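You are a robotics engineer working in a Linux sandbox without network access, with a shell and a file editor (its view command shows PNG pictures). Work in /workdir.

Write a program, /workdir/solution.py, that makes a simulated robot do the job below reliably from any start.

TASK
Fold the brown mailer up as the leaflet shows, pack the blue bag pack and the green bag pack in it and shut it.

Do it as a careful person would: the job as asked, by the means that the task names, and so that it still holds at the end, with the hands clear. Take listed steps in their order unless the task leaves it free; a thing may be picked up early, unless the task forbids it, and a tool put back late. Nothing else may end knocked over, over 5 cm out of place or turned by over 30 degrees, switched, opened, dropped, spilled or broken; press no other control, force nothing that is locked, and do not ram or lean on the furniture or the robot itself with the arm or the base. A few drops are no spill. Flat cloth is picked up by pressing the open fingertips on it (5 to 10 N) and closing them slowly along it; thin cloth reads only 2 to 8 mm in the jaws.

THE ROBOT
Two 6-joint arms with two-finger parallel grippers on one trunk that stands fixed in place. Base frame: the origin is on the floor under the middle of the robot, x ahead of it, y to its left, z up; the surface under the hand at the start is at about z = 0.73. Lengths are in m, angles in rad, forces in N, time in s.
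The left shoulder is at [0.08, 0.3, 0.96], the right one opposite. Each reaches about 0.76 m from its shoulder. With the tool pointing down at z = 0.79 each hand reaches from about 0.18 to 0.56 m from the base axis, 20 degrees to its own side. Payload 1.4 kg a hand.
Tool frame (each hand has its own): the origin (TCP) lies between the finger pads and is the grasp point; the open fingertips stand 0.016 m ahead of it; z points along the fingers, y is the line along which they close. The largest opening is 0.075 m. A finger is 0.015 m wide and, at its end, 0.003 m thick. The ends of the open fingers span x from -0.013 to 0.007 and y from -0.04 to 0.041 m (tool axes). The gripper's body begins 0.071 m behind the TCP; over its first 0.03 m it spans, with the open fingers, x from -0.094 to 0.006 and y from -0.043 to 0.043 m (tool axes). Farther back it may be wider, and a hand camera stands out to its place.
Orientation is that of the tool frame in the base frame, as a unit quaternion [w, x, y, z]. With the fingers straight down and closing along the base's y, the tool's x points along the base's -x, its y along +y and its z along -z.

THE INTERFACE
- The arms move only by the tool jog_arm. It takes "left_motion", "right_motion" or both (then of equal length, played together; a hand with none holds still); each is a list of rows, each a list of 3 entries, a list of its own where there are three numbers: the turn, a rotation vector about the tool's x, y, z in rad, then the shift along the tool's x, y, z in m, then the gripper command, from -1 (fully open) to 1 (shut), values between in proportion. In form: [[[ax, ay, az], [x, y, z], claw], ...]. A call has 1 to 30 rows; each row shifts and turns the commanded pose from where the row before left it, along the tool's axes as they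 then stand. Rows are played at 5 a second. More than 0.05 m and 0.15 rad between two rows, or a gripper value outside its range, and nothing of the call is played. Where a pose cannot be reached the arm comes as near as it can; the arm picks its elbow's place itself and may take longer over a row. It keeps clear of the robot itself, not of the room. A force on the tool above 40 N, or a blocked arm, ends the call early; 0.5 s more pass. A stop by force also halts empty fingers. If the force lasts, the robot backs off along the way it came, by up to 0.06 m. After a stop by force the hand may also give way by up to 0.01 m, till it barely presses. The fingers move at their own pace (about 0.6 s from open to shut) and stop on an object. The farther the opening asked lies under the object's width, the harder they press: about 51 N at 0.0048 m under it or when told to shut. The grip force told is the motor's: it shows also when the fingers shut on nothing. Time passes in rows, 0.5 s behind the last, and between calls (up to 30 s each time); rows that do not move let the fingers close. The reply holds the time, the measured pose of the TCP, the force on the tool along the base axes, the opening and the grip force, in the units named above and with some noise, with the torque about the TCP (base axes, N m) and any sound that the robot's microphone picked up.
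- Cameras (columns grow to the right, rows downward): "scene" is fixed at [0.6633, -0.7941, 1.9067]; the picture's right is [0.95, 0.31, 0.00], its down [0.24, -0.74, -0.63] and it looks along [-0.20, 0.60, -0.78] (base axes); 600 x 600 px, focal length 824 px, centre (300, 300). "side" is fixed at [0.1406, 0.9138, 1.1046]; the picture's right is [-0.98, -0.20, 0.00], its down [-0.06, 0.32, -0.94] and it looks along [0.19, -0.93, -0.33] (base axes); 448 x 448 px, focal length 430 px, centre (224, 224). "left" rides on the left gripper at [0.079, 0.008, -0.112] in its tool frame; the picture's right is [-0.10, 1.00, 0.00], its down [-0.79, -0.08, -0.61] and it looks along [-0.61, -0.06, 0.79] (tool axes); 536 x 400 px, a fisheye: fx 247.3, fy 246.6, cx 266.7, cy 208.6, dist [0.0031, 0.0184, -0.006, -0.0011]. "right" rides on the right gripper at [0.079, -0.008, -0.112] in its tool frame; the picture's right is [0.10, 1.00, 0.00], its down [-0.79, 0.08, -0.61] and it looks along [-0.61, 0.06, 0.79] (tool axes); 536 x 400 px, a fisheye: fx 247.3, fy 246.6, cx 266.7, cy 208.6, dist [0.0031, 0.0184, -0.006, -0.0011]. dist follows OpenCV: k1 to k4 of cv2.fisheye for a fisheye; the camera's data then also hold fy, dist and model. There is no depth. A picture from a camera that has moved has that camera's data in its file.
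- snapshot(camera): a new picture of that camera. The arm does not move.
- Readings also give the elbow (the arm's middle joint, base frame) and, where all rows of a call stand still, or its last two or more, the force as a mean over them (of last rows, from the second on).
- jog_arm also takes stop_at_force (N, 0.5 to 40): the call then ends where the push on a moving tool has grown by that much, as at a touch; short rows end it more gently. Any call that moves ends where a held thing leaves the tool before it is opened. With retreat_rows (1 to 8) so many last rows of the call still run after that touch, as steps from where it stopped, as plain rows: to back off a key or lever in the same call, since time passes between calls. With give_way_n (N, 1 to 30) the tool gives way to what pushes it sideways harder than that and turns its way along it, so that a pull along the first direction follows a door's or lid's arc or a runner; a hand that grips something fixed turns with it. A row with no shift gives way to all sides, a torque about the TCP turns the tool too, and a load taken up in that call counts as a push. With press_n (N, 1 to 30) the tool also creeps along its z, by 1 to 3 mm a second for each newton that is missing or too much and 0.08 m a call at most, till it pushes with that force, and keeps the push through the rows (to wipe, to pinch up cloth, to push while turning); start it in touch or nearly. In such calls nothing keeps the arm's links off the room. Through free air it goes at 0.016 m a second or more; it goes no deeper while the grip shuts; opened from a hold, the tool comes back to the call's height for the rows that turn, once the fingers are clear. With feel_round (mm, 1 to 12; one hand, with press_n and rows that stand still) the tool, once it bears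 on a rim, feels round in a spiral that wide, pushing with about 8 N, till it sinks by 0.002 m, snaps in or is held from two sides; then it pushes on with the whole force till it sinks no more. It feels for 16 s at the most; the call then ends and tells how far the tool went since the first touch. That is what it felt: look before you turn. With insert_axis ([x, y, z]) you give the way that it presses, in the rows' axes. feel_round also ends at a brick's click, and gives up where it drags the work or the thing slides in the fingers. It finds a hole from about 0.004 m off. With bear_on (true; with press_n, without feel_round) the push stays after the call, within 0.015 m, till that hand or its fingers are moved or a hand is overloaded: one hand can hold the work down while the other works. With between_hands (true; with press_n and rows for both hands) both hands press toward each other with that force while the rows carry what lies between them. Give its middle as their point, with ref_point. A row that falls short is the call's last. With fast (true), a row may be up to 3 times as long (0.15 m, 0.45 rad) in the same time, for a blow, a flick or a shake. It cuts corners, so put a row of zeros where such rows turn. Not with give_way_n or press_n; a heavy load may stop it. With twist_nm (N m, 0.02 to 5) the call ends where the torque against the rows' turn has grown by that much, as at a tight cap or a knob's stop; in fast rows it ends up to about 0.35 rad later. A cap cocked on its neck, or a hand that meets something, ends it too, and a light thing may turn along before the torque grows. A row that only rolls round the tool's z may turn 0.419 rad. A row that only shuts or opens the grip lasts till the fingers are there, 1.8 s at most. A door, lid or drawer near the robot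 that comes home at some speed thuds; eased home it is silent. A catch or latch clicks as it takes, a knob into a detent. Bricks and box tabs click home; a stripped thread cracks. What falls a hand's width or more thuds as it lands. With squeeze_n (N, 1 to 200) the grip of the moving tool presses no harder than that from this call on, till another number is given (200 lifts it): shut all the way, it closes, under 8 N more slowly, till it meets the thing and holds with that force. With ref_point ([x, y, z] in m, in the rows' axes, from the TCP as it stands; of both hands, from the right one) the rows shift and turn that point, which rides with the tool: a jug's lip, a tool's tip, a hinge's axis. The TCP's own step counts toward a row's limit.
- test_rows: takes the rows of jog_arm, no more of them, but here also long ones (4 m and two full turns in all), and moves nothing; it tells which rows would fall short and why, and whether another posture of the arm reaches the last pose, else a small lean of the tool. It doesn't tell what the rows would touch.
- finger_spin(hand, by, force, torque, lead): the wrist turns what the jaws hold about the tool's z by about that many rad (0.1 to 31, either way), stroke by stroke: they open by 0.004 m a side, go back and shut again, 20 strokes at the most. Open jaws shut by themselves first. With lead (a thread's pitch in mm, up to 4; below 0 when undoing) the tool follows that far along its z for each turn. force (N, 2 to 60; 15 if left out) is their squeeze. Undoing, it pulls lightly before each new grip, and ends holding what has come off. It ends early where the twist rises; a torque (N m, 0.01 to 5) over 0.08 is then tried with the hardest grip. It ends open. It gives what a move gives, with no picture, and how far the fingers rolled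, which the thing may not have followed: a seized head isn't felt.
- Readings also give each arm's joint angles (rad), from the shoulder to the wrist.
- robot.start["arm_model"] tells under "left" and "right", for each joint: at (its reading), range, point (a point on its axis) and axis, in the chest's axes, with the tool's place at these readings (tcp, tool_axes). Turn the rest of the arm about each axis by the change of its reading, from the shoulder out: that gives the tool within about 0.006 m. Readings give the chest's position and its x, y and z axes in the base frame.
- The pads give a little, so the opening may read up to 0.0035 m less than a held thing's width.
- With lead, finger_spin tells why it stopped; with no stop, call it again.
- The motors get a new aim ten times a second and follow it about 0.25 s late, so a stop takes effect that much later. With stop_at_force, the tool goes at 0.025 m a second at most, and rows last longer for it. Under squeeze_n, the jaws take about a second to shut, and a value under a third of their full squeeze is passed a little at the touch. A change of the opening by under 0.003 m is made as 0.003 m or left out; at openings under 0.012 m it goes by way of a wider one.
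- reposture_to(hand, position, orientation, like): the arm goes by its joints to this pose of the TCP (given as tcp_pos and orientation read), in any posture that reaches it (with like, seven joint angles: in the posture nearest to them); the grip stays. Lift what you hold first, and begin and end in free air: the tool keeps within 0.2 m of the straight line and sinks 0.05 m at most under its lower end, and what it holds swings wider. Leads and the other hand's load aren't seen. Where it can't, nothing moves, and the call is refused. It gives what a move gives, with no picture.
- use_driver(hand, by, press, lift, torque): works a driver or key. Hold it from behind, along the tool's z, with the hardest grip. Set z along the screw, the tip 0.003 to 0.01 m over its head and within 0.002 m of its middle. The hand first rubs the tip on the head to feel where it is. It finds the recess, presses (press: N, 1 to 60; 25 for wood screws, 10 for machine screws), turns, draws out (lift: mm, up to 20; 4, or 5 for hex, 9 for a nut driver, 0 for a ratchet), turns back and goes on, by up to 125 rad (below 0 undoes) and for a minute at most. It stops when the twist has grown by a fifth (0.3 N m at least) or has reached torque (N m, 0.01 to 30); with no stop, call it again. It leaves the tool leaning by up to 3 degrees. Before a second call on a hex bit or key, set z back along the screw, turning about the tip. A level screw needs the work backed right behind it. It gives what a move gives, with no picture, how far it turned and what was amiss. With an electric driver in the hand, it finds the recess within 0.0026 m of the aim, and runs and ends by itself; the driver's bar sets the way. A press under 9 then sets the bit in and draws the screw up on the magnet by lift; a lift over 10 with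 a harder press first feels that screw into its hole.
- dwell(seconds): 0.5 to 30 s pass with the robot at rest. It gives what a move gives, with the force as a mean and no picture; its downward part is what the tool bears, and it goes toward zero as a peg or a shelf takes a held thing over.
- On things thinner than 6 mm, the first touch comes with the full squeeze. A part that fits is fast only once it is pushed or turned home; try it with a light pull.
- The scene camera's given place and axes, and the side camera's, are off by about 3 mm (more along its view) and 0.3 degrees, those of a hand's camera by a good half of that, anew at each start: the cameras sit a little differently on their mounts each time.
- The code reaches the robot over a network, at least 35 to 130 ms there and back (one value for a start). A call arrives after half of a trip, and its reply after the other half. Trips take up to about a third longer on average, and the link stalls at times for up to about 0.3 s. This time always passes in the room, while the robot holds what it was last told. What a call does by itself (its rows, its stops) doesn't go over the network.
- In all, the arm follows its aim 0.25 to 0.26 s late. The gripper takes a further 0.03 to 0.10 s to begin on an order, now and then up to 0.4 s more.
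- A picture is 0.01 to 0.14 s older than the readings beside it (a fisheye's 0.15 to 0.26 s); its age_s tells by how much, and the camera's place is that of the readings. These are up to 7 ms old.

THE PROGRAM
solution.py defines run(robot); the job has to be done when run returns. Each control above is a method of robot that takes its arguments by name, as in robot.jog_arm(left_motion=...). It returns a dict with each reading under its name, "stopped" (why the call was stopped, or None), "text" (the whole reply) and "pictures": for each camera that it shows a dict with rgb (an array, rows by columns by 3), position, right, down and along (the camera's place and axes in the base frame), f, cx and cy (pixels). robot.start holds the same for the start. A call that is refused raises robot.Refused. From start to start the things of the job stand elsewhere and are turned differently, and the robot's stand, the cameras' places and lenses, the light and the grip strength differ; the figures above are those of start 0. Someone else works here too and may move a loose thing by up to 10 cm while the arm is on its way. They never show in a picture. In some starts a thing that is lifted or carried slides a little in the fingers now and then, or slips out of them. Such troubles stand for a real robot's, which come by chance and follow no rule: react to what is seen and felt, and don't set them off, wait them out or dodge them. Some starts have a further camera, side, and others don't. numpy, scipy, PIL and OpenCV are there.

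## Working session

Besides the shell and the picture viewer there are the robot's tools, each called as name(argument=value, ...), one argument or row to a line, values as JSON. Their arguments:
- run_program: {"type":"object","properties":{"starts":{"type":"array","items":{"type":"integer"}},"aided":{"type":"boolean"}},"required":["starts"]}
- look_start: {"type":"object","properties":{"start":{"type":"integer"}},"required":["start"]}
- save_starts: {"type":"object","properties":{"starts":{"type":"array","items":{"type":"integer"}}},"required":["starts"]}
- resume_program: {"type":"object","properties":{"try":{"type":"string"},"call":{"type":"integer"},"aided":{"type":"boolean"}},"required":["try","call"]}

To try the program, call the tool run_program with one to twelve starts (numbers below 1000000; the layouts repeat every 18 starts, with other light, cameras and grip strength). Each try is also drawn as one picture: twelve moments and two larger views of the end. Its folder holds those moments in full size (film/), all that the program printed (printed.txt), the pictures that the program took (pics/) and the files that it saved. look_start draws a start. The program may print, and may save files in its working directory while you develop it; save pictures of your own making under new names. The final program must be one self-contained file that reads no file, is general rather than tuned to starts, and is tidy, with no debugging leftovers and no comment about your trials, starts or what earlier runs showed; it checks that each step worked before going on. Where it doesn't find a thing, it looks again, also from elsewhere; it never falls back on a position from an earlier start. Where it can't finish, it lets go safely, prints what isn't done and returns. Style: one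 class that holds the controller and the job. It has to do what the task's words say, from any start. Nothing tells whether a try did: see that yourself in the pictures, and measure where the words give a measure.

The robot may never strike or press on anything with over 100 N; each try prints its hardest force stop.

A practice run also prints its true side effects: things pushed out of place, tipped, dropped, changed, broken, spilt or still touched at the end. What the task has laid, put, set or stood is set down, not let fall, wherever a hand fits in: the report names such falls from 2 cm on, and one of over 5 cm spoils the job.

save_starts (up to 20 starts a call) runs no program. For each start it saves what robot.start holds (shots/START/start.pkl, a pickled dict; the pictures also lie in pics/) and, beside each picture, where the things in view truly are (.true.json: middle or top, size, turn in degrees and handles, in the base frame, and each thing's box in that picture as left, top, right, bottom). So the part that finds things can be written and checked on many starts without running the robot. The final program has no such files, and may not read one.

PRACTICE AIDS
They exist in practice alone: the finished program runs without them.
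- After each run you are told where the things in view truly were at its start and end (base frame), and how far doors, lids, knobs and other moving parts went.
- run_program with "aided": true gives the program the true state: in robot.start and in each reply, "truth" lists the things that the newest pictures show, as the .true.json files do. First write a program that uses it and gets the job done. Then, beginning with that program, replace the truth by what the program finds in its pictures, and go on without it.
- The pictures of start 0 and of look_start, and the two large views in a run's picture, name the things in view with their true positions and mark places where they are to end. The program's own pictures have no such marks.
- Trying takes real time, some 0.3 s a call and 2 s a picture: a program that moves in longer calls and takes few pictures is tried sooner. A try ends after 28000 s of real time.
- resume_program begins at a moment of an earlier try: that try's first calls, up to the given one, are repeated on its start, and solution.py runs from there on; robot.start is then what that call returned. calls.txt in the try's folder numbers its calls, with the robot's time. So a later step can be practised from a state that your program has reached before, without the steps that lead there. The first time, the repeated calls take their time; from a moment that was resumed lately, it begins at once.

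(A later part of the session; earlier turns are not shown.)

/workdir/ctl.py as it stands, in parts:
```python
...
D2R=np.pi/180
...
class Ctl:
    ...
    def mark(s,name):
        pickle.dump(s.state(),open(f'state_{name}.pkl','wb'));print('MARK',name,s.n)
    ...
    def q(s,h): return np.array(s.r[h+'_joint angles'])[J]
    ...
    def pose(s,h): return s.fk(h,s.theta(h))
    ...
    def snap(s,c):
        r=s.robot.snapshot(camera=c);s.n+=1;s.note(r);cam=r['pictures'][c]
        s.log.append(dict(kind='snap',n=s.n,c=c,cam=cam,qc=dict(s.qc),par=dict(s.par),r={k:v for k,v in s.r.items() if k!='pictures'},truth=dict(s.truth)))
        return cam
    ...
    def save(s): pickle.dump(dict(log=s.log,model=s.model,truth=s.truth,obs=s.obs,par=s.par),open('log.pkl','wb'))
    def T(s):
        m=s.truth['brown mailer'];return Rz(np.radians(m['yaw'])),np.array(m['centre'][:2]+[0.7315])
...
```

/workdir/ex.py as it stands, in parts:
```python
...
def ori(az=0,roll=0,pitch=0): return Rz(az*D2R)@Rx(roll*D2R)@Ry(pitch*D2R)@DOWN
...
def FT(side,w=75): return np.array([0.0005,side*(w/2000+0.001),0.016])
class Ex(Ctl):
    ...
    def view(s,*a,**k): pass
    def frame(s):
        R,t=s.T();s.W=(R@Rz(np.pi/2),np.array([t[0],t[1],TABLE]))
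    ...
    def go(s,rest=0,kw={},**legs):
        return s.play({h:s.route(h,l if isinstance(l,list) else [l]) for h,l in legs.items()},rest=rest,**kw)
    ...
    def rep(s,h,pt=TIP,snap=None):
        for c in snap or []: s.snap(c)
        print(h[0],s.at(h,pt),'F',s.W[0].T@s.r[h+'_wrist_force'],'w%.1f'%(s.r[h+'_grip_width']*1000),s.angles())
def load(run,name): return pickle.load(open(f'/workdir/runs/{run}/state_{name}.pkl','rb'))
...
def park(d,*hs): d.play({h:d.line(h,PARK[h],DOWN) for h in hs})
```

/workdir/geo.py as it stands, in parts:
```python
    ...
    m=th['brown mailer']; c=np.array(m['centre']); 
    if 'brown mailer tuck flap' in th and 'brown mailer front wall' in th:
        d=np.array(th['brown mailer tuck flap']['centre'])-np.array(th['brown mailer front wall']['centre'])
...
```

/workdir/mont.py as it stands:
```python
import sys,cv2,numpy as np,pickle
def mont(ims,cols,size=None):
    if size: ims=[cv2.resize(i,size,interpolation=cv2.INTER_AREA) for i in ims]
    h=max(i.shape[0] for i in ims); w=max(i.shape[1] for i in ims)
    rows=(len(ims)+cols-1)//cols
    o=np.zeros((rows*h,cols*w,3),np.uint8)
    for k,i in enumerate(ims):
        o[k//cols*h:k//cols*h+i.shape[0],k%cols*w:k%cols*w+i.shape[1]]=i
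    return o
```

```bash
cd /workdir; cat model.py; echo ------; cat dry.py; echo -----; cat show.py; echo ----; cat lg.py; echo ----; cat blank.py; echo ----; cat kin.py; echo; cat vis.py
```

```text
import numpy as np,cv2
from kin import *
from scipy.spatial import cKDTree
D2R=np.pi/180
def _box(lo,hi,s=6):
    g=[np.linspace(a,b,max(2,int(np.ceil((b-a)/s))+1)) for a,b in zip(lo,hi)]
    P=np.stack(np.meshgrid(*g,indexing='ij'),-1).reshape(-1,3)
    return P[((P==lo)|(P==hi)).any(1)]
def _cyl(a,b,r,s=7):
    a,b=np.array(a,float),np.array(b,float);L=np.linalg.norm(b-a);z=(b-a)/L;x=np.cross(z,[.3,.5,.8]);x/=np.linalg.norm(x);y=np.cross(z,x);P=[]
    for t in np.linspace(0,L,int(L/s)+2):
        for rr in ([r] if 0<t<L else np.linspace(r,3,int(r/s)+1)):
            an=np.linspace(0,2*np.pi,int(2*np.pi*rr/s)+3);P.append(a+z*t+rr*(np.cos(an)[:,None]*x+np.sin(an)[:,None]*y))
    return np.vstack(P)
def _finger():
    P=[]
    for h in [0,1.5,3,5,7,10,13,16,20,24,28,32,36,40,44,47,50,53,58,63,68,74,80]:
        x0=np.interp(h,[0,10,20,30,40,50,53],[-5,-16,-28,-41,-56,-82,-98]);t=np.interp(h,[0,26,68],[2.2,6.5,24])
        for x in np.linspace(x0,6,int((6-x0)/4)+2):
            for y in np.linspace(0,t,int(t/6)+2): P.append([x,y,16-h])
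    return np.array(P)
FING=_finger()
BODY=np.vstack([_box(np.array([-94,-43,-80.]),np.array([6,43,-64.])),_cyl([-44,0,-80],[-44,0,-190],28),_box(np.array([-92,-14,-108.]),np.array([-70,14,-80.]))])
def hand(h,w):
    sg=1 if h=='left' else -1
    f=FING+[0,w/2,0]
    cam=np.vstack([_cyl([-16,0,-120],[75,sg*8,-120],5),_cyl([83,sg*8,-130],[83,sg*8,-108],14)])
    return np.vstack([f,f*[1,-1,1],BODY,cam])/1000
def arm(K,q):
    p,R,P,A=K.fk(q,True);P=P*1000;c=p*1000+R@[-44,0,-167]
    o=P[4]-c;o/=np.linalg.norm(o)
    return np.vstack([_cyl(c+o*25,c+o*95,33,10),_cyl(P[3]-A[3]*38,P[3]+A[3]*38,33,10),_cyl(P[3],c+o*45,25,10),_cyl(P[2]+(P[3]-P[2])*.2+np.cross(A[2],P[3]-P[2])*0.0,P[3],32,12),_cyl(P[1],P[2],35,14)])/1000
# name: parent, hinge point, fold axis, outline (flat, mm)
def _panels():
    Pn={'base':(None,None,None,[(-93,-54),(93,-54),(93,54),(-93,54)]),
     'fw':('base',(0,-54),(-1,0),[(-90,-54),(-90,-113),(90,-113),(90,-54)]),
     'bw':('base',(0,54),(1,0),[(-90,54),(90,54),(90,113),(-90,113)]),
     'l':('bw',(0,113),(1,0),[(-82,113),(82,113),(82,217.4),(-82,217.4)]),
     'tf':('l',(0,217.4),(1,0),[(-78,217.4),(78,217.4),(78,253),(73,265),(62,269.5),(-62,269.5),(-73,265),(-78,253)])}
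    for n,s in(('r',1),('l',-1)):
        m=lambda o,t=1:[(s*x,t*y) for x,y in (o if s*t>0 else o[::-1])]
        ear=[(90,57),(137,57.5),(140,60),(140,95),(116,110),(90,111)]
        Pn[n+'be']=('bw',(s*90,0),(0,-s),m(ear));Pn[n+'fe']=('fw',(s*90,0),(0,-s),m(ear,-1))
        Pn[n+'ow']=('base',(s*93,0),(0,-s),m([(93,-55.5),(152.5,-55.5),(152.5,55.5),(93,55.5)]))
        Pn[n+'wt']=(n+'ow',(s*152.5,0),(0,-s),m([(152.5,-51.5),(159,-51.5),(159,51.5),(152.5,51.5)]))
        Pn[n+'iw']=(n+'wt',(s*159,0),(0,-s),m([(159,-51.5),(217,-49),(217,49),(159,51.5)]))
        Pn[n+'lW']=('l',(s*82,0),(0,-s),m([(82,113.5),(98,120),(110,129),(122,142),(132.5,158),(132.5,192),(82,210.5)]))
    return Pn
PAN=_panels()
def frames(ang):
    """panel frames (R,t) mapping flat mailer coords (mm) to folded mailer coords"""
    F={'base':(np.eye(3),np.zeros(3))}
    for n,(par,c,a,o) in PAN.items():
        if par is None: continue
        r=rv(np.r_[a,0]*ang.get(n,0)*D2R);c=np.r_[c,0.];R,t=F[par];F[n]=(R@r,R@(c-r@c)+t)
    return F
def gap(P,ang):
    """least distance (mm) from points P (mailer frame mm, z=0 mid-plane) to each panel"""
    out={}
    for n,(R,t) in frames(ang).items():
        Q=(P-t)@R;o=np.array(PAN[n][3],float);e=np.roll(o,-1,0)-o;nn=np.c_[e[:,1],-e[:,0]];nn/=np.linalg.norm(nn,axis=1)[:,None]
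        d=(Q[:,:2]@nn.T-(o*nn).sum(1)).max(1);z=np.abs(Q[:,2])-1.5
        out[n]=(np.hypot(d.clip(0),z.clip(0))+np.maximum(d,z).clip(None,0)).min()
    return out
def draw(ang,clouds,views=((0,90),(0,0),(90,0)),s=1.1,size=(520,440),title=''):
    """clouds in work frame mm; views = (azimuth, elevation) of the eye's direction"""
    ims=[]
    for az,el in views:
        f=Rz(az*D2R)@Ry(el*D2R)@[1,0,0];u=Rz(az*D2R)@[0,-1,0];v=np.cross(f,u)
        im=np.full((size[1],size[0],3),255,np.uint8);pr=lambda P:np.c_[size[0]/2+s*((P-[20,0,0])@u),size[1]*(0.5+0.4*np.cos(el*D2R))+s*((P-[20,0,0])@v)]
        polys=[]
        for n,(R,t) in frames(ang).items():
            o=np.c_[np.array(PAN[n][3],float),np.zeros(len(PAN[n][3]))]@R.T+t;o=np.c_[o[:,1],-o[:,0],o[:,2]+1.5];polys.append((o.mean(0)@f,o))
        for dd,o in sorted(polys,key=lambda x:-x[0]): cv2.fillPoly(im,[pr(o).astype(np.int32)],(190,220,240))
        for P,c in zip(clouds,((200,0,0),(0,140,0),(0,0,0))):
            U=pr(P).astype(int);U=U[(U>=0).all(1)&(U<size).all(1)];im[U[:,1],U[:,0]]=c
        for dd,o in polys: cv2.polylines(im,[pr(o).astype(np.int32)],True,(0,60,200),1)
        cv2.putText(im,title,(4,16),0,0.55,(0,0,0),1);ims.append(im)
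    return np.hstack(ims)
------
"""dry run of solution.py: reach and hand-to-hand clearance"""
import sys,types,ctl,ex,model
from ex import *
from model import *
LOG=[]
def clouds(s,th=None,nominal=False):
    out=[]
    for h in H:
        q=(th or s.aim)[h];p0,R0=s.K[h].fk(q);p,R=(p0,R0) if nominal else s.fk(h,q)
        A=(arm(s.K[h],q)-p0)@R0@R.T+p
        out.append(np.vstack([hand(h,(1-s.grip[h])*37.5)@R.T+p,A]))
    return out
def send(s,cs,**kw):
    worst=(9,0);lim=(9,);slab=9
    n=len(next(iter(cs.values())))
    for i in range(n):
        for h in cs: s.qc[h],s.grip[h]=cs[h][i]
        th={h:(s._aims[h][i] if h in cs else s.aim[h]) for h in H}
        if i%2==0 or i==n-1:
            for a,b in (clouds(s,th),clouds(s,s.qc,True)):
                dd=cKDTree(a).query(b,distance_upper_bound=0.08)[0].min();worst=min(worst,(dd,i))
                P=np.vstack([a[:-550],b[:-550]]);slab=min(slab,np.linalg.norm(np.c_[P[:,0]-.166,np.abs(P[:,2]-.82)-.035].clip(0),axis=1).min())
        for h in cs:
            m=np.minimum(th[h]-s.K[h].rng[:,0],s.K[h].rng[:,1]-th[h]);lim=min(lim,(round(m.min(),2),h[0],int(m.argmin())+1,i))
    for h in cs:
        q=np.zeros(7);q[J]=s.aim[h];s.r[h+'_joint angles']=q
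    s.n+=1
    flag=worst[0]<0.03 or lim[0]<0.1 or slab<0.02
    if flag or '-v' in sys.argv: print(f'  call {s.n}: hands {worst[0]*1000:.0f} (row {worst[1]}/{n}) slab {slab*1000:.0f} limit',*lim)
    return s.r
def rep(s,h,pt=TIP,snap=None,**k): pass
def view(s,ang={},title='',**k):
    R,t=s.W;C=[(c-t)@R*1000 for c in clouds(s)]
    for h,c in zip(H,C):
        g=gap(np.c_[-c[:,1],c[:,0],c[:,2]-1.5],ang);print('  view',title,h[0],'table %.0f'%c[:,2].min(),{n:round(float(v),1) for n,v in g.items() if v<8})
    LOG.append(draw(ang,C,title=title,**k))
Ex.send=send;Ex.rep=rep;Ex.view=view;Ex.snap=lambda s,c:None;Ex.mark=lambda s,n:None;Ex.save=lambda s:None;Ex.DRY=True
class Rb:
    start=dict(pickle.load(open('shots/14/start.pkl','rb')))
    start.pop('truth',None)
    dwell=staticmethod(lambda **k:{})
import solution
solution.run(Rb)
if LOG:
    a=[int(x) for x in sys.argv[1:] if x.isdigit()] or range(len(LOG))
    cv2.imwrite('v/a.png',np.vstack([LOG[i] for i in a]))
-----
import sys,glob,pickle,cv2,os
from mont import *
# show.py cams [run] [from] [to] [cols] [scale]
run=sys.argv[2] if len(sys.argv)>2 and sys.argv[2]!='-' else sorted(glob.glob('runs/*'))[-1][5:]
a=int(sys.argv[3]) if len(sys.argv)>3 else 0;b=int(sys.argv[4]) if len(sys.argv)>4 else 10**6
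cols=int(sys.argv[5]) if len(sys.argv)>5 else 4;sc=float(sys.argv[6]) if len(sys.argv)>6 else 0.75
from vis import project
D=pickle.load(open(f'runs/{run}/log.pkl','rb'));ims=[]
for e in D['log']:
    if e['kind']=='snap' and e['c'] in sys.argv[1].split(',') and a<=e['n']<=b:
        im=e['cam']['rgb'][:,:,::-1].copy()
        if e['c'] in('scene','side'):
            c=np.array(e['truth']['brown mailer']['centre'] if e.get('truth') else e['centre'])+[0,0,0.05];u=project(e['cam'],c);k=e['cam']['f']/np.linalg.norm(c-e['cam']['position'])
            z=536/(0.46*k);im=cv2.warpAffine(im,np.array([[z,0,268-z*u[0]],[0,z,200-z*u[1]]]),(536,400),flags=cv2.INTER_CUBIC)
        cv2.putText(im,str(e['n']),(5,25),0,0.9,(0,0,255),2);ims.append(cv2.resize(im,None,fx=sc,fy=sc,interpolation=cv2.INTER_AREA))
cv2.imwrite('v/a.png',mont(ims,cols));print(len(ims))
----
import pickle,sys,glob,numpy as np
from kin import *
np.set_printoptions(precision=1,suppress=True,linewidth=200)
run=sys.argv[1] if sys.argv[1]!='-' else sorted(glob.glob('runs/*'))[-1][5:]
D=pickle.load(open(f'runs/{run}/log.pkl','rb'))
known=('tcp_pos','orientation','wrist_force','ft_torque','grip_width','finger_force','joint angles','elbow','chest','time_s','joints allow')
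for e in D['log']:
    if e['kind']=='jog' and int(sys.argv[2])<=e['n']<=int(sys.argv[3]):
        r=e['r'];print(e['n'],r['time_s'],*[np.degrees(e['qc'][h]-np.array(r[h+'_joint angles'])[J]) for h in('left','right')],[l for l in r['text'].split('\n') if not any(k in l for k in known)])
----
import numpy as np,cv2
from kin import *
from vis import project
HALF=[(0,-103.5),(5,-104.5),(9,-108),(11,-113),(90,-113),(90,-111),(116,-110),(140,-95),(140,-60),(137,-57.5),(152.5,-55.5),(152.5,-51.5),(217,-49),(217,49),(152.5,51.5),(152.5,55.5),(137,57.5),(140,60),(140,95),(116,110),(90,111),(84,113.5),(98,120),(110,129),(122,142),(132.5,158),(132.5,192),(82,210.5),(82,217),(78,217),(78,253),(76,261),(70,267),(62,269.5),(0,269.5)]
OUT=np.array(HALF+[(-x,y) for x,y in HALF[-2:0:-1]])/1000
def samples(step=0.005):
    P=[];N=[]
    for a,b in zip(OUT,np.roll(OUT,-1,0)):
        L=np.linalg.norm(b-a)
        if L<0.008: continue
        t=(b-a)/L;n=max(1,int((L-0.004)/step))
        for u in (np.arange(n)+.5)/n:
            P.append(a+t*(0.002+u*(L-0.004)));N.append([t[1],-t[0]])
    return np.array(P),np.array(N)
SP,SN=samples()
def brown(rgb):
    f=cv2.GaussianBlur(rgb.astype(np.float32),(0,0),0.7)
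    return (f[...,0]-f[...,2])/(f.sum(2)+40),f.mean(2)
def samp(im,uv): return cv2.remap(im,uv[...,0].astype(np.float32),uv[...,1].astype(np.float32),cv2.INTER_LINEAR,borderValue=np.nan)
def moved(cam,x):
    c=dict(cam);R=rv(x[3:]);c['position']=np.array(cam['position'])+x[:3]
    for k in('right','down','along'):c[k]=R@np.array(cam[k])
    return c
def fitcam(cam,T,out=False):
    R,t=T;b,lum=brown(cam['rgb'])
    P0=np.c_[SP,np.zeros(len(SP))]@R.T+t;N=np.c_[SN,np.zeros(len(SP))]@R.T
    x=np.zeros(6)
    for rad in (30,24,16,10,6,4,3,3):
        c=moved(cam,x)
        facing=((c['position']-P0)*N).sum(1)>0
        P=P0+np.where(facing,-0.0015,0.0015)[:,None]*[0,0,1]
        u=project(c,P);tn=project(c,P+np.cross([0,0,1],N)*1e-3)-u;tn/=np.linalg.norm(tn,axis=1)[:,None]
        n=np.c_[tn[:,1],-tn[:,0]];n*=np.sign(((project(c,P+N*1e-3)-u)*n).sum(1))[:,None]
        ts=np.arange(-rad-3,rad+3.1,0.5);G=u[:,None]+n[:,None]*ts[None,:,None]
        B=samp(b,G);L=samp(lum,G)
        g=(B[:,:-4]-B[:,4:]);g[(L[:,4:]<55)|np.isnan(g)]=0
        g=g[:,4:-4];tt=ts[6:-6]
        k=g.argmax(1);i=np.arange(len(k));w=g[i,k];kk=k.clip(1,g.shape[1]-2)
        a,m,e=g[i,kk-1],g[i,kk],g[i,kk+1];off=tt[kk]+0.5*np.clip(0.5*(a-e)/(a-2*m+e-1e-9),-1,1)
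        ok=(w>0.04)&(k==kk);tgt=u+n*off[:,None]
        for it in range(4):
            f=lambda x:((project(moved(cam,x),P[ok])-tgt[ok])*n[ok]).sum(1)
            r=f(x);Jm=np.array([(f(x+np.eye(6)[j]*1e-5)-r)/1e-5 for j in range(6)]).T
            W=1/(1+(r/max(0.6,rad/5))**2)
            Pr=np.diag([1/.01**2]*3+[1/.06**2]*3)*(1+rad**2/10)
            Hs=Jm.T@(Jm*W[:,None])+Pr
            x=x-np.linalg.solve(Hs,Jm.T@(W*r)+Pr@x)
    r=f(x)
    if out: return x,r,ok,u,tgt
    return x,np.median(np.abs(r)),int((np.abs(r)<1).sum()),np.linalg.inv(Hs)
----
import numpy as np
from scipy.spatial.transform import Rotation as Rot
def rv(v): return Rot.from_rotvec(v).as_matrix()
def logR(R): return Rot.from_matrix(R).as_rotvec()
def q2R(q): return Rot.from_quat([q[1],q[2],q[3],q[0]]).as_matrix()
def R2q(R):
    x=Rot.from_matrix(R).as_quat(); return [float(x[3]),float(x[0]),float(x[1]),float(x[2])]
def Rz(a): return rv([0,0,a])
def Ry(a): return rv([0,a,0])
def Rx(a): return rv([a,0,0])
DOWN=np.diag([-1.,1,-1])
J=[0,1,3,4,5,6]
class Kin:
    def __init__(s,m,chest=(0,0,0.96)):
        s.at=np.array(m['at'])[J]; s.rng=np.array(m['range'])[J]
        s.pt=np.array(m['point'])[J]+chest; a=np.array(m['axis'])[J]; s.ax=a/np.linalg.norm(a,axis=1)[:,None]
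        s.tcp=np.array(m['tcp'])+chest; s.R=Rot.from_matrix(np.array(m['tool_axes']).T).as_matrix()
        s.K=[np.cross(np.eye(3),a) for a in s.ax]; s.K2=[k@k for k in s.K]
    def fk(s,q,full=False):
        R=np.eye(3);t=np.zeros(3);P=[];A=[]
        for i in range(6):
            P.append(R@s.pt[i]+t);A.append(R@s.ax[i])
            d=q[i]-s.at[i]
            r=np.eye(3)+np.sin(d)*s.K[i]+(1-np.cos(d))*s.K2[i]
            t=t+R@(s.pt[i]-r@s.pt[i]);R=R@r
        p=R@s.tcp+t
        if full: return p,R@s.R,np.array(P),np.array(A)
        return p,R@s.R
    def jac(s,q):
        p,R,P,A=s.fk(q,True)
        return p,R,np.vstack([np.cross(A,p-P).T,A.T])
    def ik(s,p,R,q0,it=60,margin=0.0):
        q=np.array(q0,float);W=np.array([1,1,1,.2,.2,.2])
        for i in range(it):
            p1,R1,Jm=s.jac(q);e=np.r_[p-p1,logR(R@R1.T)]*W
            if np.linalg.norm(e)<2e-5: break
            Jw=Jm*W[:,None]
            dq=np.linalg.solve(Jw.T@Jw+1e-4*np.eye(6),Jw.T@e)
            q=np.clip(q+dq/max(1,np.abs(dq).max()/0.4),s.rng[:,0]+margin,s.rng[:,1]-margin)
        return q,np.linalg.norm(e)

import cv2,json,numpy as np
def load(p):
    c=json.load(open(p.replace('.png','.json'))); c['rgb']=cv2.imread(p)[:,:,::-1].copy(); return c
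def project(c,P):
    d=np.asarray(P,float)-np.array(c['position'])
    x=d@np.array(c['right']);y=d@np.array(c['down']);z=d@np.array(c['along'])
    if c.get('model')=='fisheye':
        r=np.hypot(x,y)+1e-12; t=np.arctan2(r,z); k=c['dist']
        td=t*(1+k[0]*t**2+k[1]*t**4+k[2]*t**6+k[3]*t**8)
        return np.stack([c['cx']+c['f']*td*x/r,c['cy']+c['fy']*td*y/r],-1)
    return np.stack([c['cx']+c['f']*x/z,c['cy']+c['f']*y/z],-1)
def rect(c,o,u,v,w,h):
    X,Y=np.meshgrid(np.arange(w),np.arange(h))
    P=np.array(o)+X[...,None]*np.array(u)+Y[...,None]*np.array(v)
    m=project(c,P).astype(np.float32)
    return cv2.remap(c['rgb'],m[...,0],m[...,1],cv2.INTER_CUBIC)
```

View /workdir/start0/pics/000_scene.png

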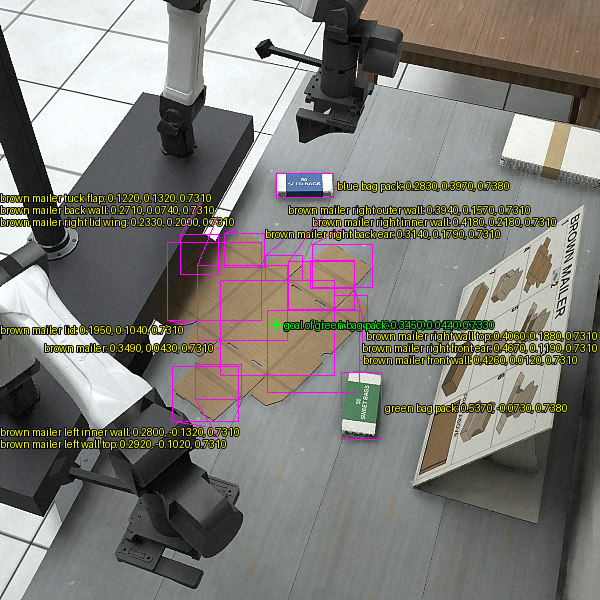

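```bash
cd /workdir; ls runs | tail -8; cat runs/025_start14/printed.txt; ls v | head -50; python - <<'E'
import pickle
s=pickle.load(open('shots/14/start.pkl','rb'))
m=s['arm_model']['right']
for k,v in m.items(): print(k,v)
E
cat shots/14/pics/*scene.true.json | head -c 5000
```

```text
018_start14
019_start14
020_start14
021_start14
022_start14
023_start14
024_start14
025_start14
11.4
r [-92.7 -65.4   5. ] F [-2.9  2.   3.5] w26.9 [42] [0.427, -0.006, 0.731] -26 t0 fw=11
r [-86.9 -68.   15.5] F [ 8.3 -1.7 -0.9] w2.5 [43] [0.427, -0.005, 0.731] -25 t0 fw=22
50.1
r [-88.5 -68.5  17.5] F [ 3.8 -0.5 -5.4] w2.5 [44] [0.427, -0.006, 0.731] -26 t0 fw=25
r [-87.2 -66.8  22.9] F [ 0.9 -1.2 -2.8] w2.5 [45] [0.426, -0.006, 0.734] -25 t2 bw=2 fw=23
r [-76.3 -70.7  44.6] F [-0.8  0.4 -0.7] w2.5 [46] [0.431, -0.002, 0.744] -24 t9 bw=6 fw=26 lbe=1 llW=1
r [-64.8 -69.6  50.5] F [ 0.  -0.3 -1.5] w2.5 [47] [0.431, 0.002, 0.742] -24 t9 bw=7 fw=41 lbe=1 llW=1
r [-53.8 -68.5  49.4] F [-2.8  3.3  1.7] w2.5 [48] [0.432, 0.006, 0.739] -25 t7 bw=6 fw=58 lbe=1 llW=1?
r [-43.  -70.5  47.8] F [-3.4  3.3  1.3] w2.5 [49] [0.435, 0.006, 0.736] -25 t5 bw=5 fw=75 lbe=1 llW=1?
r [-76.4 -66.4  39.6] F [ 1.9 -2.2 -0.6] w2.5 [50] [0.422, -0.014, 0.733] -25 t2 bw=2 fw=63 lbe=1 llW=1
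r [-73.8 -66.4  39.6] F [ 0.8 -0.1 -0.5] w39.6 [51] [0.427, -0.004, 0.732] -24 t0 fw=38 lbe=1 llW=1
set 37.1
STOPPED 53 stopped in row 11 (right hand): the force on the tool passed its limit at 40 N (the readings are from after the stop); the commanded pose is now the measured one []
a.png
m0.png
m1.png
at [-0.59865, 0.43145, 0.0, 1.44286, 1.25699, 1.5769, -0.588]
range [[-2.58309, 3.01942], [-1.53589, 2.05949], [0.0, 0.0], [0.03491, 3.05433], [-1.53589, 1.53589], [0.03491, 3.10669], [-2.05949, 2.05949]]
point [[0.06, -0.3, -0.0409], [0.0765, -0.3112, 0.0], [0.0765, -0.3112, 0.0], [0.1678, -0.3735, 0.2398], [0.3757, -0.5153, 0.2238], [0.409, -0.538, 0.1502], [0.3765, -0.5161, 0.1145]]
axis [[0.0, 0.0, 1.0], [0.5635, 0.8261, 0.0], [0.0, 0.0, 0.0], [0.5635, 0.8261, 0.0], [0.5635, 0.8261, 0.0], [-0.8261, 0.5634, -0.0102], [0.005, -0.0107, -0.9999]]
slides [False, False, False, False, False, False, False]
tcp [0.3332, -0.5171, -0.0167]
tool_axes [[-0.9999, 0.0106, -0.0051], [0.0107, 0.9999, -0.0107], [0.005, -0.0107, -0.9999]]
{"time_s": 0.0, "things": [{"name": "brown mailer", "centre": [0.445, -0.003, 0.731], "size": [0.186, 0.108, 0.003], "yaw": -71.0, "tilt": 0, "foot_top_z": [0.73, 0.733], "box": [241, 265, 342, 345]}, {"name": "blue bag pack", "centre": [0.562, 0.377, 0.738], "size": [0.115, 0.055, 0.017], "yaw": 42.0, "tilt": 0, "foot_top_z": [0.73, 0.747], "box": [229, 154, 263, 193]}, {"name": "brown mailer inside", "top": [0.449, -0.002, 0.733], "size": [0.142, 0.081], "yaw": -71.0}, {"name": "green bag pack", "centre": [0.608, -0.293, 0.738], "size": [0.115, 0.055, 0.017], "yaw": 153.0, "tilt": 0, "foot_top_z": [0.73, 0.747], "box": [409, 348, 474, 383]}, {"name": "brown mailer left inner wall", "centre": [0.383, 0.175, 0.731], "handles": [[0.376, 0.195, 0.731]],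 "moves": "turns", "axis": [0.94, 0.33, 0.0], "pivot": [0.392, 0.147, 0.731], "now": 0.0, "shut_open": [90.0, 0.0], "box": [200, 241, 248, 282]}, {"name": "brown mailer right inner wall", "centre": [0.507, -0.18, 0.731], "handles": [[0.514, -0.2, 0.731]], "moves": "turns", "axis": [-0.94, -0.33, 0.0], "pivot": [0.498, -0.153, 0.731], "now": 0.0, "shut_open": [90.0, 0.0], "box": [339, 325, 390, 375]}, {"name": "brown mailer right front ear", "centre": [0.405, -0.137, 0.731], "handles": [[0.415, -0.153, 0.731]], "moves": "turns", "axis": [-0.94, -0.33, 0.0], "pivot": [0.395, -0.116, 0.731], "now": -0.0, "shut_open": [90.0, 0.0], "box": [294, 344, 328, 372]}]}
```

```bash
cd /workdir; cat > solution.py <<'E'
import sys; sys.path.insert(0,'/workdir')
from ex import *
def run(robot):
    d=Ex(robot,load('023_start14','b'));d.frame();L=d.leg
    fw=lambda:d.truth['brown mailer front wall']['now']
    Y=45;o=lambda r:(-90,r,-12);Yw=-66;w=26;f=FT(-1,w)-[0,-.001,0];ow=lambda r:(-90,r,0)
    d.go(left=L((-42,Y,6),o(-8),60,FT(1,70),push=(2,0,-17),n=1),right=L((-125,Yw,4.5),ow(66),w,f,n=3));print(fw())
    d.go(right=L((-93,Yw,4.5),ow(66),w,f,push=(1,0,0),n=4));d.rep('right',f)
    def P(a,r=41,w=0,F=0,M=.35,**k): return L((-54-r*np.cos(a*D2R),Yw,1.5+r*np.sin(a*D2R)),ow(90-a),w,push=(0,0,-F),at=(-54+1000*M/max(F,1),Yw,0),**k)
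    d.go(right=[P(20,n=4)|dict(R=d.W[0]@ori(*ow(66)))],rest=2);d.rep('right')
    d.go(right=P(28,n=3,F=6));d.rep('right')
    d.go(left=[L((-40,Y,6),o(-6),75,FT(1),n=3),L((-30,Y,70),o(-15),75,FT(1)),L((260,Y+30,110),o(-25),75,FT(1))],kw=dict(squeeze_n=200));d.rep('right')
    def hand(h): return round(90-np.degrees(np.arctan2((d.W[0].T@d.pose(h)[1][:,2])[0],-(d.W[0].T@d.pose(h)[1][:,2])[2])),1)
    def lag(h): return np.degrees(d.qc[h]-d.q(h))
    for a in (45,65,85):
        d.go(right=P(a,F=7));d.rep('right');print(hand('right'),lag('right'))
    d.go(right=[P(60,F=4,M=.1),P(55,w=30,n=4)]);d.rep('right')
    d.go(right=P(55,r=85,w=30));d.frame();Yw=35;ow=lambda r:(-90,r,-15);a0=45 if d.DRY else fw();print('set',a0)
    d.go(right=[P(a0,r=85,w=26),P(a0,r=30,w=26,v=.015),P(a0,r=30,w=0,n=4)]);d.rep('right');d.view({'fw':a0});d.mark('g')
    for a,b,t in ((85,50,0),(85,50,20),(105,60,0)):
        d.go(right=[P(x,r=30,F=8,M=.45) for x in np.linspace(b,a,4)[1:]]);d.rep('right');print(hand('right'),lag('right'))
        if t: robot.dwell(seconds=t);d.n+=1;d.go(right=P(a,r=30,F=8,M=.45));d.rep('right')
        d.go(right=[P(b+5,r=30,F=4,M=0),P(b+5,r=30,w=30,n=3)]);d.rep('right');d.go(right=P(b+5,r=30,n=4))
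    d.go(right=P(b+5,r=30,w=26,n=3));d.go(right=P(b+5,r=90,w=26));park(d,'right');d.snap('scene');d.rep('right')
    robot.dwell(seconds=20);d.n+=1;d.snap('scene');d.rep('right')
    d.mark('f');d.save()
E
python dry.py
```

```text
9.3
  call 45: hands 25 (row 2/18) slab 82 limit 0.38 l 4 17
44.7 [ 0.6  0.3  0.2  5.3  7.9 -2.2]
64.7 [0.6 3.6 0.3 4.  6.3 0.4]
84.7 [0.6 3.7 0.2 1.7 4.2 0.9]
set 45
  view  l table 108 {}
  view  r table 20 {'fw': -1.5}
84.7 [0.6 3.8 0.5 4.4 2.3 0.2]
84.7 [0.6 3.8 0.5 4.4 2.3 0.2]
104.8 [0.6 3.8 0.2 0.2 0.8 1. ]
```

resume_program(
  try="023_start14",
  call=40,
  aided=true,
)

```text
start 14: the program ran to its end; ended at 183 s after 28 calls; force stops 0; side effects: none; picture: runs/026_start14/film.png
truly, at the start (base frame, m): brown mailer middle [0.445, -0.003, 0.731], turned -71.0 degrees; blue bag pack middle [0.562, 0.377, 0.738], turned 42.0 degrees; brown mailer inside top [0.449, -0.002, 0.733], turned -71.0 degrees; green bag pack middle [0.608, -0.293, 0.738], turned 153.0 degrees; brown mailer left inner wall middle [0.383, 0.175, 0.731], turned to 0.0 degrees (shut 90.0, open 0.0); brown mailer right inner wall middle [0.507, -0.18, 0.731], turned to 0.0 degrees (shut 90.0, open 0.0); brown mailer right front ear middle [0.405, -0.137, 0.731], turned to -0.0 degrees (shut 90.0, open 0.0)
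truly, at the end (base frame, m): brown mailer middle [0.42, -0.01, 0.732], turned -22.0 degrees; blue bag pack middle [0.562, 0.377, 0.738], turned 42.0 degrees; brown mailer inside top [0.421, -0.006, 0.733], turned -22.0 degrees; green bag pack middle [0.608, -0.293, 0.738], turned 153.0 degrees; brown mailer tuck flap middle [0.513, 0.215, 0.732], turned to 0.0 degrees (shut 90.0, open 0.0); brown mailer left lid wing middle [0.387, 0.183, 0.732], turned to 1.2 degrees (shut 90.0, open 0.0); brown mailer lid middle [0.483, 0.143, 0.732], turned to 0.2 degrees (shut 90.0, open 0.0); brown mailer back wall middle [0.452, 0.067, 0.731], turned to 0.1 degrees (shut 90.0, open 0.0); brown mailer left back ear middle [0.346, 0.109, 0.732], turned to 1.2 degrees (shut 90.0, open 0.0); brown mailer right lid wing middle [0.579, 0.104, 0.732], turned to 0.2 degrees (shut 90.0, open 0.0); brown mailer right back ear middle [0.556, 0.023, 0.732], turned to 0.3 degrees (shut 90.0, open 0.0); brown mailer left outer wall middle [0.306, 0.037, 0.732], turned to 0.2 degrees (shut 90.0, open 0.0); brown mailer left wall top middle [0.276, 0.05, 0.732], turned to 0.1 degrees (shut 90.0, open 0.0); brown mailer left inner wall middle [0.246, 0.062, 0.732], turned to -0.0 degrees (shut 90.0, open 0.0); brown mailer right outer wall middle [0.533, -0.057, 0.732], turned to 0.1 degrees (shut 90.0, open 0.0); brown mailer left front ear middle [0.288, -0.031, 0.755], turned to 0.1 degrees (shut 90.0, open 0.0)
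truly, parts that move: brown mailer left inner wall turns from 90 (shut) to 0 (open) degrees: 0 at the start, 0 to 0 on the way, -0 at the end; brown mailer right inner wall turns from 90 (shut) to 0 (open) degrees: 0 at the start, 0 to 0 on the way, -0 at the end; brown mailer right front ear turns from 90 (shut) to 0 (open) degrees: -0 at the start, -0 to 0.1 on the way, 0.1 at the end; brown mailer front wall turns from 90 (shut) to 0 (open) degrees: 9.3 at the start, 9.3 to 107.2 on the way, 54.5 at the end; brown mailer left front ear turns from 90 (shut) to 0 (open) degrees: 0.1 at the start, 0.1 to 0.1 on the way, 0.1 at the end; brown mailer left outer wall turns from 90 (shut) to 0 (open) degrees: 0 at the start, 0 to 0.9 on the way, 0.2 at the end; brown mailer left wall top turns from 90 (shut) to 0 (open) degrees: 0.1 at the start, 0.1 to 0.1 on the way, 0.1 at the end; brown mailer right outer wall turns from 90 (shut) to 0 (open) degrees: 0 at the start, 0 to 0.4 on the way, 0.1 at the end
11.4
r [-92.7 -65.4   5. ] F [-2.9  2.   3.5] w26.9 [42] [0.427, -0.006, 0.731] -26 t0 fw=11
r [-86.9 -68.   15.5] F [ 8.3 -1.7 -0.9] w2.5 [43] [0.427, -0.005, 0.731] -25 t0 fw=22
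r [-87.  -68.4  18. ] F [1.8 1.5 1.3] w2.8 [44] [0.427, -0.006, 0.731] -26 t0 fw=27
r [-86.4 -68.1  19.1] F [0.1 0.8 2.6] w2.5 [45] [0.427, -0.006, 0.731] -26 t0 fw=28
r [-82.7 -67.7  28.1] F [ 0.4 -0.1  2.5] w2.5 [46] [0.425, -0.009, 0.731] -26 t0 fw=44
45.6 [ 0.3  0.2  0.   5.8  6.7 -2.8]
r [-73.6 -67.6  35.2] F [-4.   2.2  8. ] w2.5 [47] [0.424, -0.011, 0.731] -25 t0 fw=64
65.2 [ 0.6  3.3 -0.2  4.6  5.7  0.4]
r [-60.8 -67.6  38.9] F [-4.1  2.2  6.5] w2.5 [48] [0.424, -0.011, 0.731] -25 t0 fw=84
85.5 [ 0.5  3.5 -0.4  2.2  3.2  1.1]
r [-84.1 -65.7  32.1] F [ 2.5 -2.7 -2.4] w29.7 [49] [0.424, -0.011, 0.732] -25 t0 fw=37
set 36.8
r [-75.1  33.6  18.6] F [-1.8 -0.2  5. ] w2.3 [51] [0.428, -0.009, 0.732] -24 t0 fw=36
MARK g 51
r [-55.7  32.1  30.3] F [-2.1 -1.3  9.4] w2.3 [52] [0.428, -0.009, 0.731] -24 t0 fw=84 lbe=1 llW=1
84.6 [0.9 3.4 0.5 4.8 2.6 0.1]
r [-86.7  38.2  15.9] F [-1.1  0.4  2.5] w30.4 [53] [0.419, -0.018, 0.732] -24 t0 fw=38 lbe=1 llW=1
r [-62.1  34.7  27.7] F [-2.5 -0.9  8.3] w2.3 [55] [0.422, -0.016, 0.731] -24 t0 fw=86 lbe=1 llW=1
86.2 [0.9 3.1 0.5 3.5 2.3 0.1]
r [-62.4  34.5  28.3] F [-2.9  0.3  8.4] w2.3 [57] [0.422, -0.016, 0.731] -24 t0 fw=86 lbe=1 llW=1
r [-83.4  37.1  18.1] F [-0.5  0.2  2. ] w30.1 [58] [0.417, -0.022, 0.732] -24 t0 fw=47 lbe=1 llW=1
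r [-60.   38.3  21.6] F [-3.7  0.9  7. ] w2.1 [60] [0.415, -0.019, 0.731] -23 t0 fw=107 lbe=1 llW=1
107.4 [ 0.6  3.1 -1.5  0.1  0.3  1.1]
r [-76.9  37.   25. ] F [ 1.5 -0.6 -2.7] w30.1 [61] [0.414, -0.022, 0.732] -24 t0 fw=54 lbe=1 llW=1
r [-372.6  -28.6  167.5] F [-0.6  3.6 -0.5] w26.2 [66] [0.42, -0.01, 0.732] -22 t0 fw=54? lbe=1 llW=1
r [-372.6  -28.6  167.5] F [-0.6  3.6 -0.5] w26.2 [68] [0.42, -0.01, 0.732] -22 t0 fw=54? lbe=1 llW=1
MARK f 68
```

```bash
cd /workdir
cat > solution.py <<'E'
import sys; sys.path.insert(0,'/workdir')
from ex import *
def run(robot):
    d=Ex(robot,load('026_start14','g'));L=d.leg
    fw=lambda:d.truth['brown mailer front wall']['now']
    Yw=35;ow=lambda r:(-90,r,-15)
    def P(a,r=30,w=0,F=0,M=.35,**k): return L((-54-r*np.cos(a*D2R),Yw,1.5+r*np.sin(a*D2R)),ow(90-a),w,push=(0,0,-F),at=(-54+1000*M/max(F,1),Yw,0),**k)
    b=45
    for t in (0,5,10,15,30,60,120,240):
        d.go(right=[P(x,F=8,M=.35) for x in np.linspace(b,100,4)[1:]]);a=fw()
        k=t
        while k>0: robot.dwell(seconds=min(30,k));d.n+=1;k-=30
        d.go(right=[P(b+10,F=4,M=0),P(b+10,w=36,n=3)]);b=fw();print(t,a,b,d.r['time_s']);d.go(right=P(b,n=4))
    d.save()
E
python dry.py
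```

```text
0 36.4 36.4 0.0
5 36.4 36.4 0.0
10 36.4 36.4 0.0
15 36.4 36.4 0.0
30 36.4 36.4 0.0
60 36.4 36.4 0.0
120 36.4 36.4 0.0
240 36.4 36.4 0.0
```

resume_program(
  try="026_start14",
  call=51,
  aided=true,
)

```text
start 14: the program ran to its end; ended at 134 s after 6 calls; force stops 1, the hardest at 40 N; side effects: none; picture: runs/027_start14/film.png
truly, at the start (base frame, m): brown mailer middle [0.445, -0.003, 0.731], turned -71.0 degrees; blue bag pack middle [0.562, 0.377, 0.738], turned 42.0 degrees; brown mailer inside top [0.449, -0.002, 0.733], turned -71.0 degrees; green bag pack middle [0.608, -0.293, 0.738], turned 153.0 degrees; brown mailer left inner wall middle [0.383, 0.175, 0.731], turned to 0.0 degrees (shut 90.0, open 0.0); brown mailer right inner wall middle [0.507, -0.18, 0.731], turned to 0.0 degrees (shut 90.0, open 0.0); brown mailer right front ear middle [0.405, -0.137, 0.731], turned to -0.0 degrees (shut 90.0, open 0.0)
truly, at the end (base frame, m): brown mailer middle [0.418, -0.018, 0.732], turned -24.0 degrees; blue bag pack middle [0.562, 0.377, 0.738], turned 42.0 degrees; brown mailer inside top [0.42, -0.015, 0.733], turned -24.0 degrees; green bag pack middle [0.608, -0.293, 0.738], turned 153.0 degrees; brown mailer front wall middle [0.388, -0.085, 0.754], turned to 50.3 degrees (shut 90.0, open 0.0); brown mailer left front ear middle [0.285, -0.038, 0.753], turned to 0.1 degrees (shut 90.0, open 0.0); brown mailer left outer wall middle [0.306, 0.032, 0.732], turned to 0.8 degrees (shut 90.0, open 0.0); brown mailer left wall top middle [0.276, 0.045, 0.732], turned to 0.1 degrees (shut 90.0, open 0.0); brown mailer tuck flap middle [0.518, 0.204, 0.732], turned to 0.0 degrees (shut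 90.0, open 0.0); brown mailer right front ear middle [0.492, -0.13, 0.753], turned to 0.1 degrees (shut 90.0, open 0.0); brown mailer left lid wing middle [0.391, 0.175, 0.732], turned to 1.3 degrees (shut 90.0, open 0.0); brown mailer left inner wall middle [0.246, 0.059, 0.733], turned to 0.0 degrees (shut 90.0, open 0.0); brown mailer lid middle [0.486, 0.133, 0.732], turned to 0.0 degrees (shut 90.0, open 0.0); brown mailer back wall middle [0.452, 0.058, 0.732], turned to -0.2 degrees (shut 90.0, open 0.0); brown mailer right outer wall middle [0.53, -0.068, 0.732], turned to 0.1 degrees (shut 90.0, open 0.0); brown mailer left back ear middle [0.348, 0.103, 0.732], turned to 1.3 degrees (shut 90.0, open 0.0)
truly, parts that move: brown mailer left inner wall turns from 90 (shut) to 0 (open) degrees: 0 at the start, 0 to 0 on the way, 0 at the end; brown mailer right inner wall turns from 90 (shut) to 0 (open) degrees: 0 at the start, 0 to 0 on the way, -0 at the end; brown mailer right front ear turns from 90 (shut) to 0 (open) degrees: -0 at the start, -0 to 0.1 on the way, 0.1 at the end; brown mailer front wall turns from 90 (shut) to 0 (open) degrees: 9.3 at the start, 9.3 to 99.9 on the way, 50.3 at the end; brown mailer left front ear turns from 90 (shut) to 0 (open) degrees: 0.1 at the start, 0.1 to 0.1 on the way, 0.1 at the end; brown mailer left outer wall turns from 90 (shut) to 0 (open) degrees: 0 at the start, 0 to 0.9 on the way, 0.8 at the end; brown mailer left wall top turns from 90 (shut) to 0 (open) degrees: 0.1 at the start, 0.1 to 0.1 on the way, 0.1 at the end; brown mailer right outer wall turns from 90 (shut) to 0 (open) degrees: 0 at the start, 0 to 0.4 on the way, 0.1 at the end
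0 99.1 43.4 120.9
STOPPED 57 stopped in row 12 (right hand): the force on the tool passed its limit at 40 N (the readings are from after the stop); the commanded pose is now the measured one []
```

```bash
cd /workdir; cat > solution.py <<'E'
import sys; sys.path.insert(0,'/workdir')
from ex import *
def run(robot):
    d=Ex(robot,load('026_start14','g'));L=d.leg
    fw=lambda:d.truth['brown mailer front wall']['now']
    Yw=35;ow=lambda r:(-90,r,-15)
    def P(a,r=30,w=0,F=0,M=.35,**k): return L((-54-r*np.cos(a*D2R),Yw,1.5+r*np.sin(a*D2R)),ow(90-a),w,push=(0,0,-F),at=(-54+1000*M/max(F,1),Yw,0),**k)
    b=45
    for t in (5,10,15,30,60,120,240):
        d.go(right=[P(x,F=7,M=.35) for x in np.linspace(b,100,4)[1:]]);a=fw()
        k=t
        while k>0: robot.dwell(seconds=min(30,k));d.n+=1;k-=30
        d.go(right=[P(b+8,F=2,M=0),P(b+8,r=40,w=28,n=3),P(b+8,r=75,w=28)]);b=fw();print(t,a,b,d.r['time_s']);d.frame();d.go(right=[P(b,r=75),P(b,w=28)][1:] if 0 else [P(b,r=75,w=28),P(b,r=32,w=24),P(b,r=32,n=4)])
    d.save()
E
python dry.py | head -3
```

```text
5 36.4 36.4 0.0
10 36.4 36.4 0.0
15 36.4 36.4 0.0
```

resume_program(
  try="026_start14",
  call=51,
  aided=true,
)

```text
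start 14: the program ran to its end; ended at 210 s after 15 calls; force stops 0; side effects: none; picture: runs/028_start14/film.png
truly, at the start (base frame, m): brown mailer middle [0.445, -0.003, 0.731], turned -71.0 degrees; blue bag pack middle [0.562, 0.377, 0.738], turned 42.0 degrees; brown mailer inside top [0.449, -0.002, 0.733], turned -71.0 degrees; green bag pack middle [0.608, -0.293, 0.738], turned 153.0 degrees; brown mailer left inner wall middle [0.383, 0.175, 0.731], turned to 0.0 degrees (shut 90.0, open 0.0); brown mailer right inner wall middle [0.507, -0.18, 0.731], turned to 0.0 degrees (shut 90.0, open 0.0); brown mailer right front ear middle [0.405, -0.137, 0.731], turned to -0.0 degrees (shut 90.0, open 0.0)
truly, at the end (base frame, m): brown mailer middle [0.513, 0.12, 0.732], turned -31.0 degrees; blue bag pack middle [0.565, 0.404, 0.738], turned 38.0 degrees; brown mailer inside top [0.515, 0.124, 0.733], turned -31.0 degrees; green bag pack middle [0.608, -0.293, 0.738], turned 153.0 degrees; brown mailer front wall middle [0.477, 0.058, 0.754], turned to 51.6 degrees (shut 90.0, open 0.0); brown mailer left front ear middle [0.379, 0.117, 0.754], turned to 0.1 degrees (shut 90.0, open 0.0); brown mailer left back ear middle [0.457, 0.249, 0.732], turned to 1.1 degrees (shut 90.0, open 0.0); brown mailer left outer wall middle [0.408, 0.183, 0.732], turned to 0.0 degrees (shut 90.0, open 0.0); brown mailer left wall top middle [0.379, 0.2, 0.732], turned to 0.0 degrees (shut 90.0, open 0.0); brown mailer right front ear middle [0.575, 0.001, 0.754], turned to 0.1 degrees (shut 90.0, open 0.0); brown mailer left lid wing middle [0.509, 0.316, 0.732], turned to 1.2 degrees (shut 90.0, open 0.0); brown mailer back wall middle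 [0.556, 0.192, 0.732], turned to -0.0 degrees (shut 90.0, open 0.0); brown mailer left inner wall middle [0.351, 0.216, 0.732], turned to -0.0 degrees (shut 90.0, open 0.0); brown mailer lid middle [0.598, 0.263, 0.731], turned to 0.0 degrees (shut 90.0, open 0.0); brown mailer right outer wall middle [0.619, 0.058, 0.732], turned to 0.0 degrees (shut 90.0, open 0.0); brown mailer right wall top middle [0.648, 0.041, 0.732], turned to -0.0 degrees (shut 90.0, open 0.0)
truly, parts that move: brown mailer left inner wall turns from 90 (shut) to 0 (open) degrees: 0 at the start, 0 to 0 on the way, -0 at the end; brown mailer right inner wall turns from 90 (shut) to 0 (open) degrees: 0 at the start, 0 to 0 on the way, 0 at the end; brown mailer right front ear turns from 90 (shut) to 0 (open) degrees: -0 at the start, -0 to 0.1 on the way, 0.1 at the end; brown mailer front wall turns from 90 (shut) to 0 (open) degrees: 36.4 at the start, 36.4 to 99.3 on the way, 51.6 at the end; brown mailer left front ear turns from 90 (shut) to 0 (open) degrees: 0.1 at the start, 0.1 to 0.1 on the way, 0.1 at the end; brown mailer left outer wall turns from 90 (shut) to 0 (open) degrees: 0.4 at the start, 0 to 0.9 on the way, 0 at the end; brown mailer left wall top turns from 90 (shut) to 0 (open) degrees: 0.1 at the start, 0 to 0.1 on the way, 0 at the end; brown mailer tuck flap turns from 90 (shut) to 0 (open) degrees: 0 at the start, 0 to 0 on the way, 0 at the end
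5 99.0 48.8 127.1
10 49.4 49.4 146.8
15 50.4 50.4 171.7
IK! right 11 0.007856926519985511 [0.8 1.5 0.2 1.6 1.9 1.3]
IK! right 0 0.31807813918925754 [ 0.8  2.1 -0.1  1.7  1.8  1.3]
IK! right 1 0.3224716664720341 [ 0.8  2.1 -0.1  1.7  1.8  1.3]
IK! right 2 0.32750714025928096 [ 0.7  2.1 -0.1  1.7  1.8  1.3]
IK! right 3 0.3331251654599182 [ 0.7  2.1 -0.1  1.7  1.8  1.3]
IK! right 4 0.3392648296731224 [ 0.7  2.1 -0.1  1.7  1.8  1.3]
IK! right 5 0.3458652579407357 [ 0.7  2.1 -0.1  1.7  1.7  1.3]
IK! right 6 0.3528672746604685 [ 0.7  2.1 -0.1  1.7  1.7  1.3]
IK! right 7 0.3602152675100228 [ 0.7  2.1 -0.1  1.7  1.7  1.3]
IK! right 8 0.36785934376671675 [ 0.7  2.1 -0.1  1.7  1.6  1.3]
IK! right 9 0.3690329264954947 [ 0.7  2.1 -0.1  1.7  1.6  1.3]
IK! right 10 0.37022239893260217 [ 0.7  2.1 -0.1  1.7  1.6  1.3]
IK! right 11 0.37143661078920154 [ 0.7  2.1 -0.1  1.7  1.6  1.3]
IK! right 12 0.3782375030998462 [ 0.7  2.1 -0.1  1.7  1.6  1.3]
IK! right 13 0.38568472208647114 [ 0.7  2.1 -0.1  1.7  1.6  1.3]
STOPPED 66 stopped in row 6 (right hand): the arm was blocked (hand on something outside); the commanded pose is now the measured one []
```

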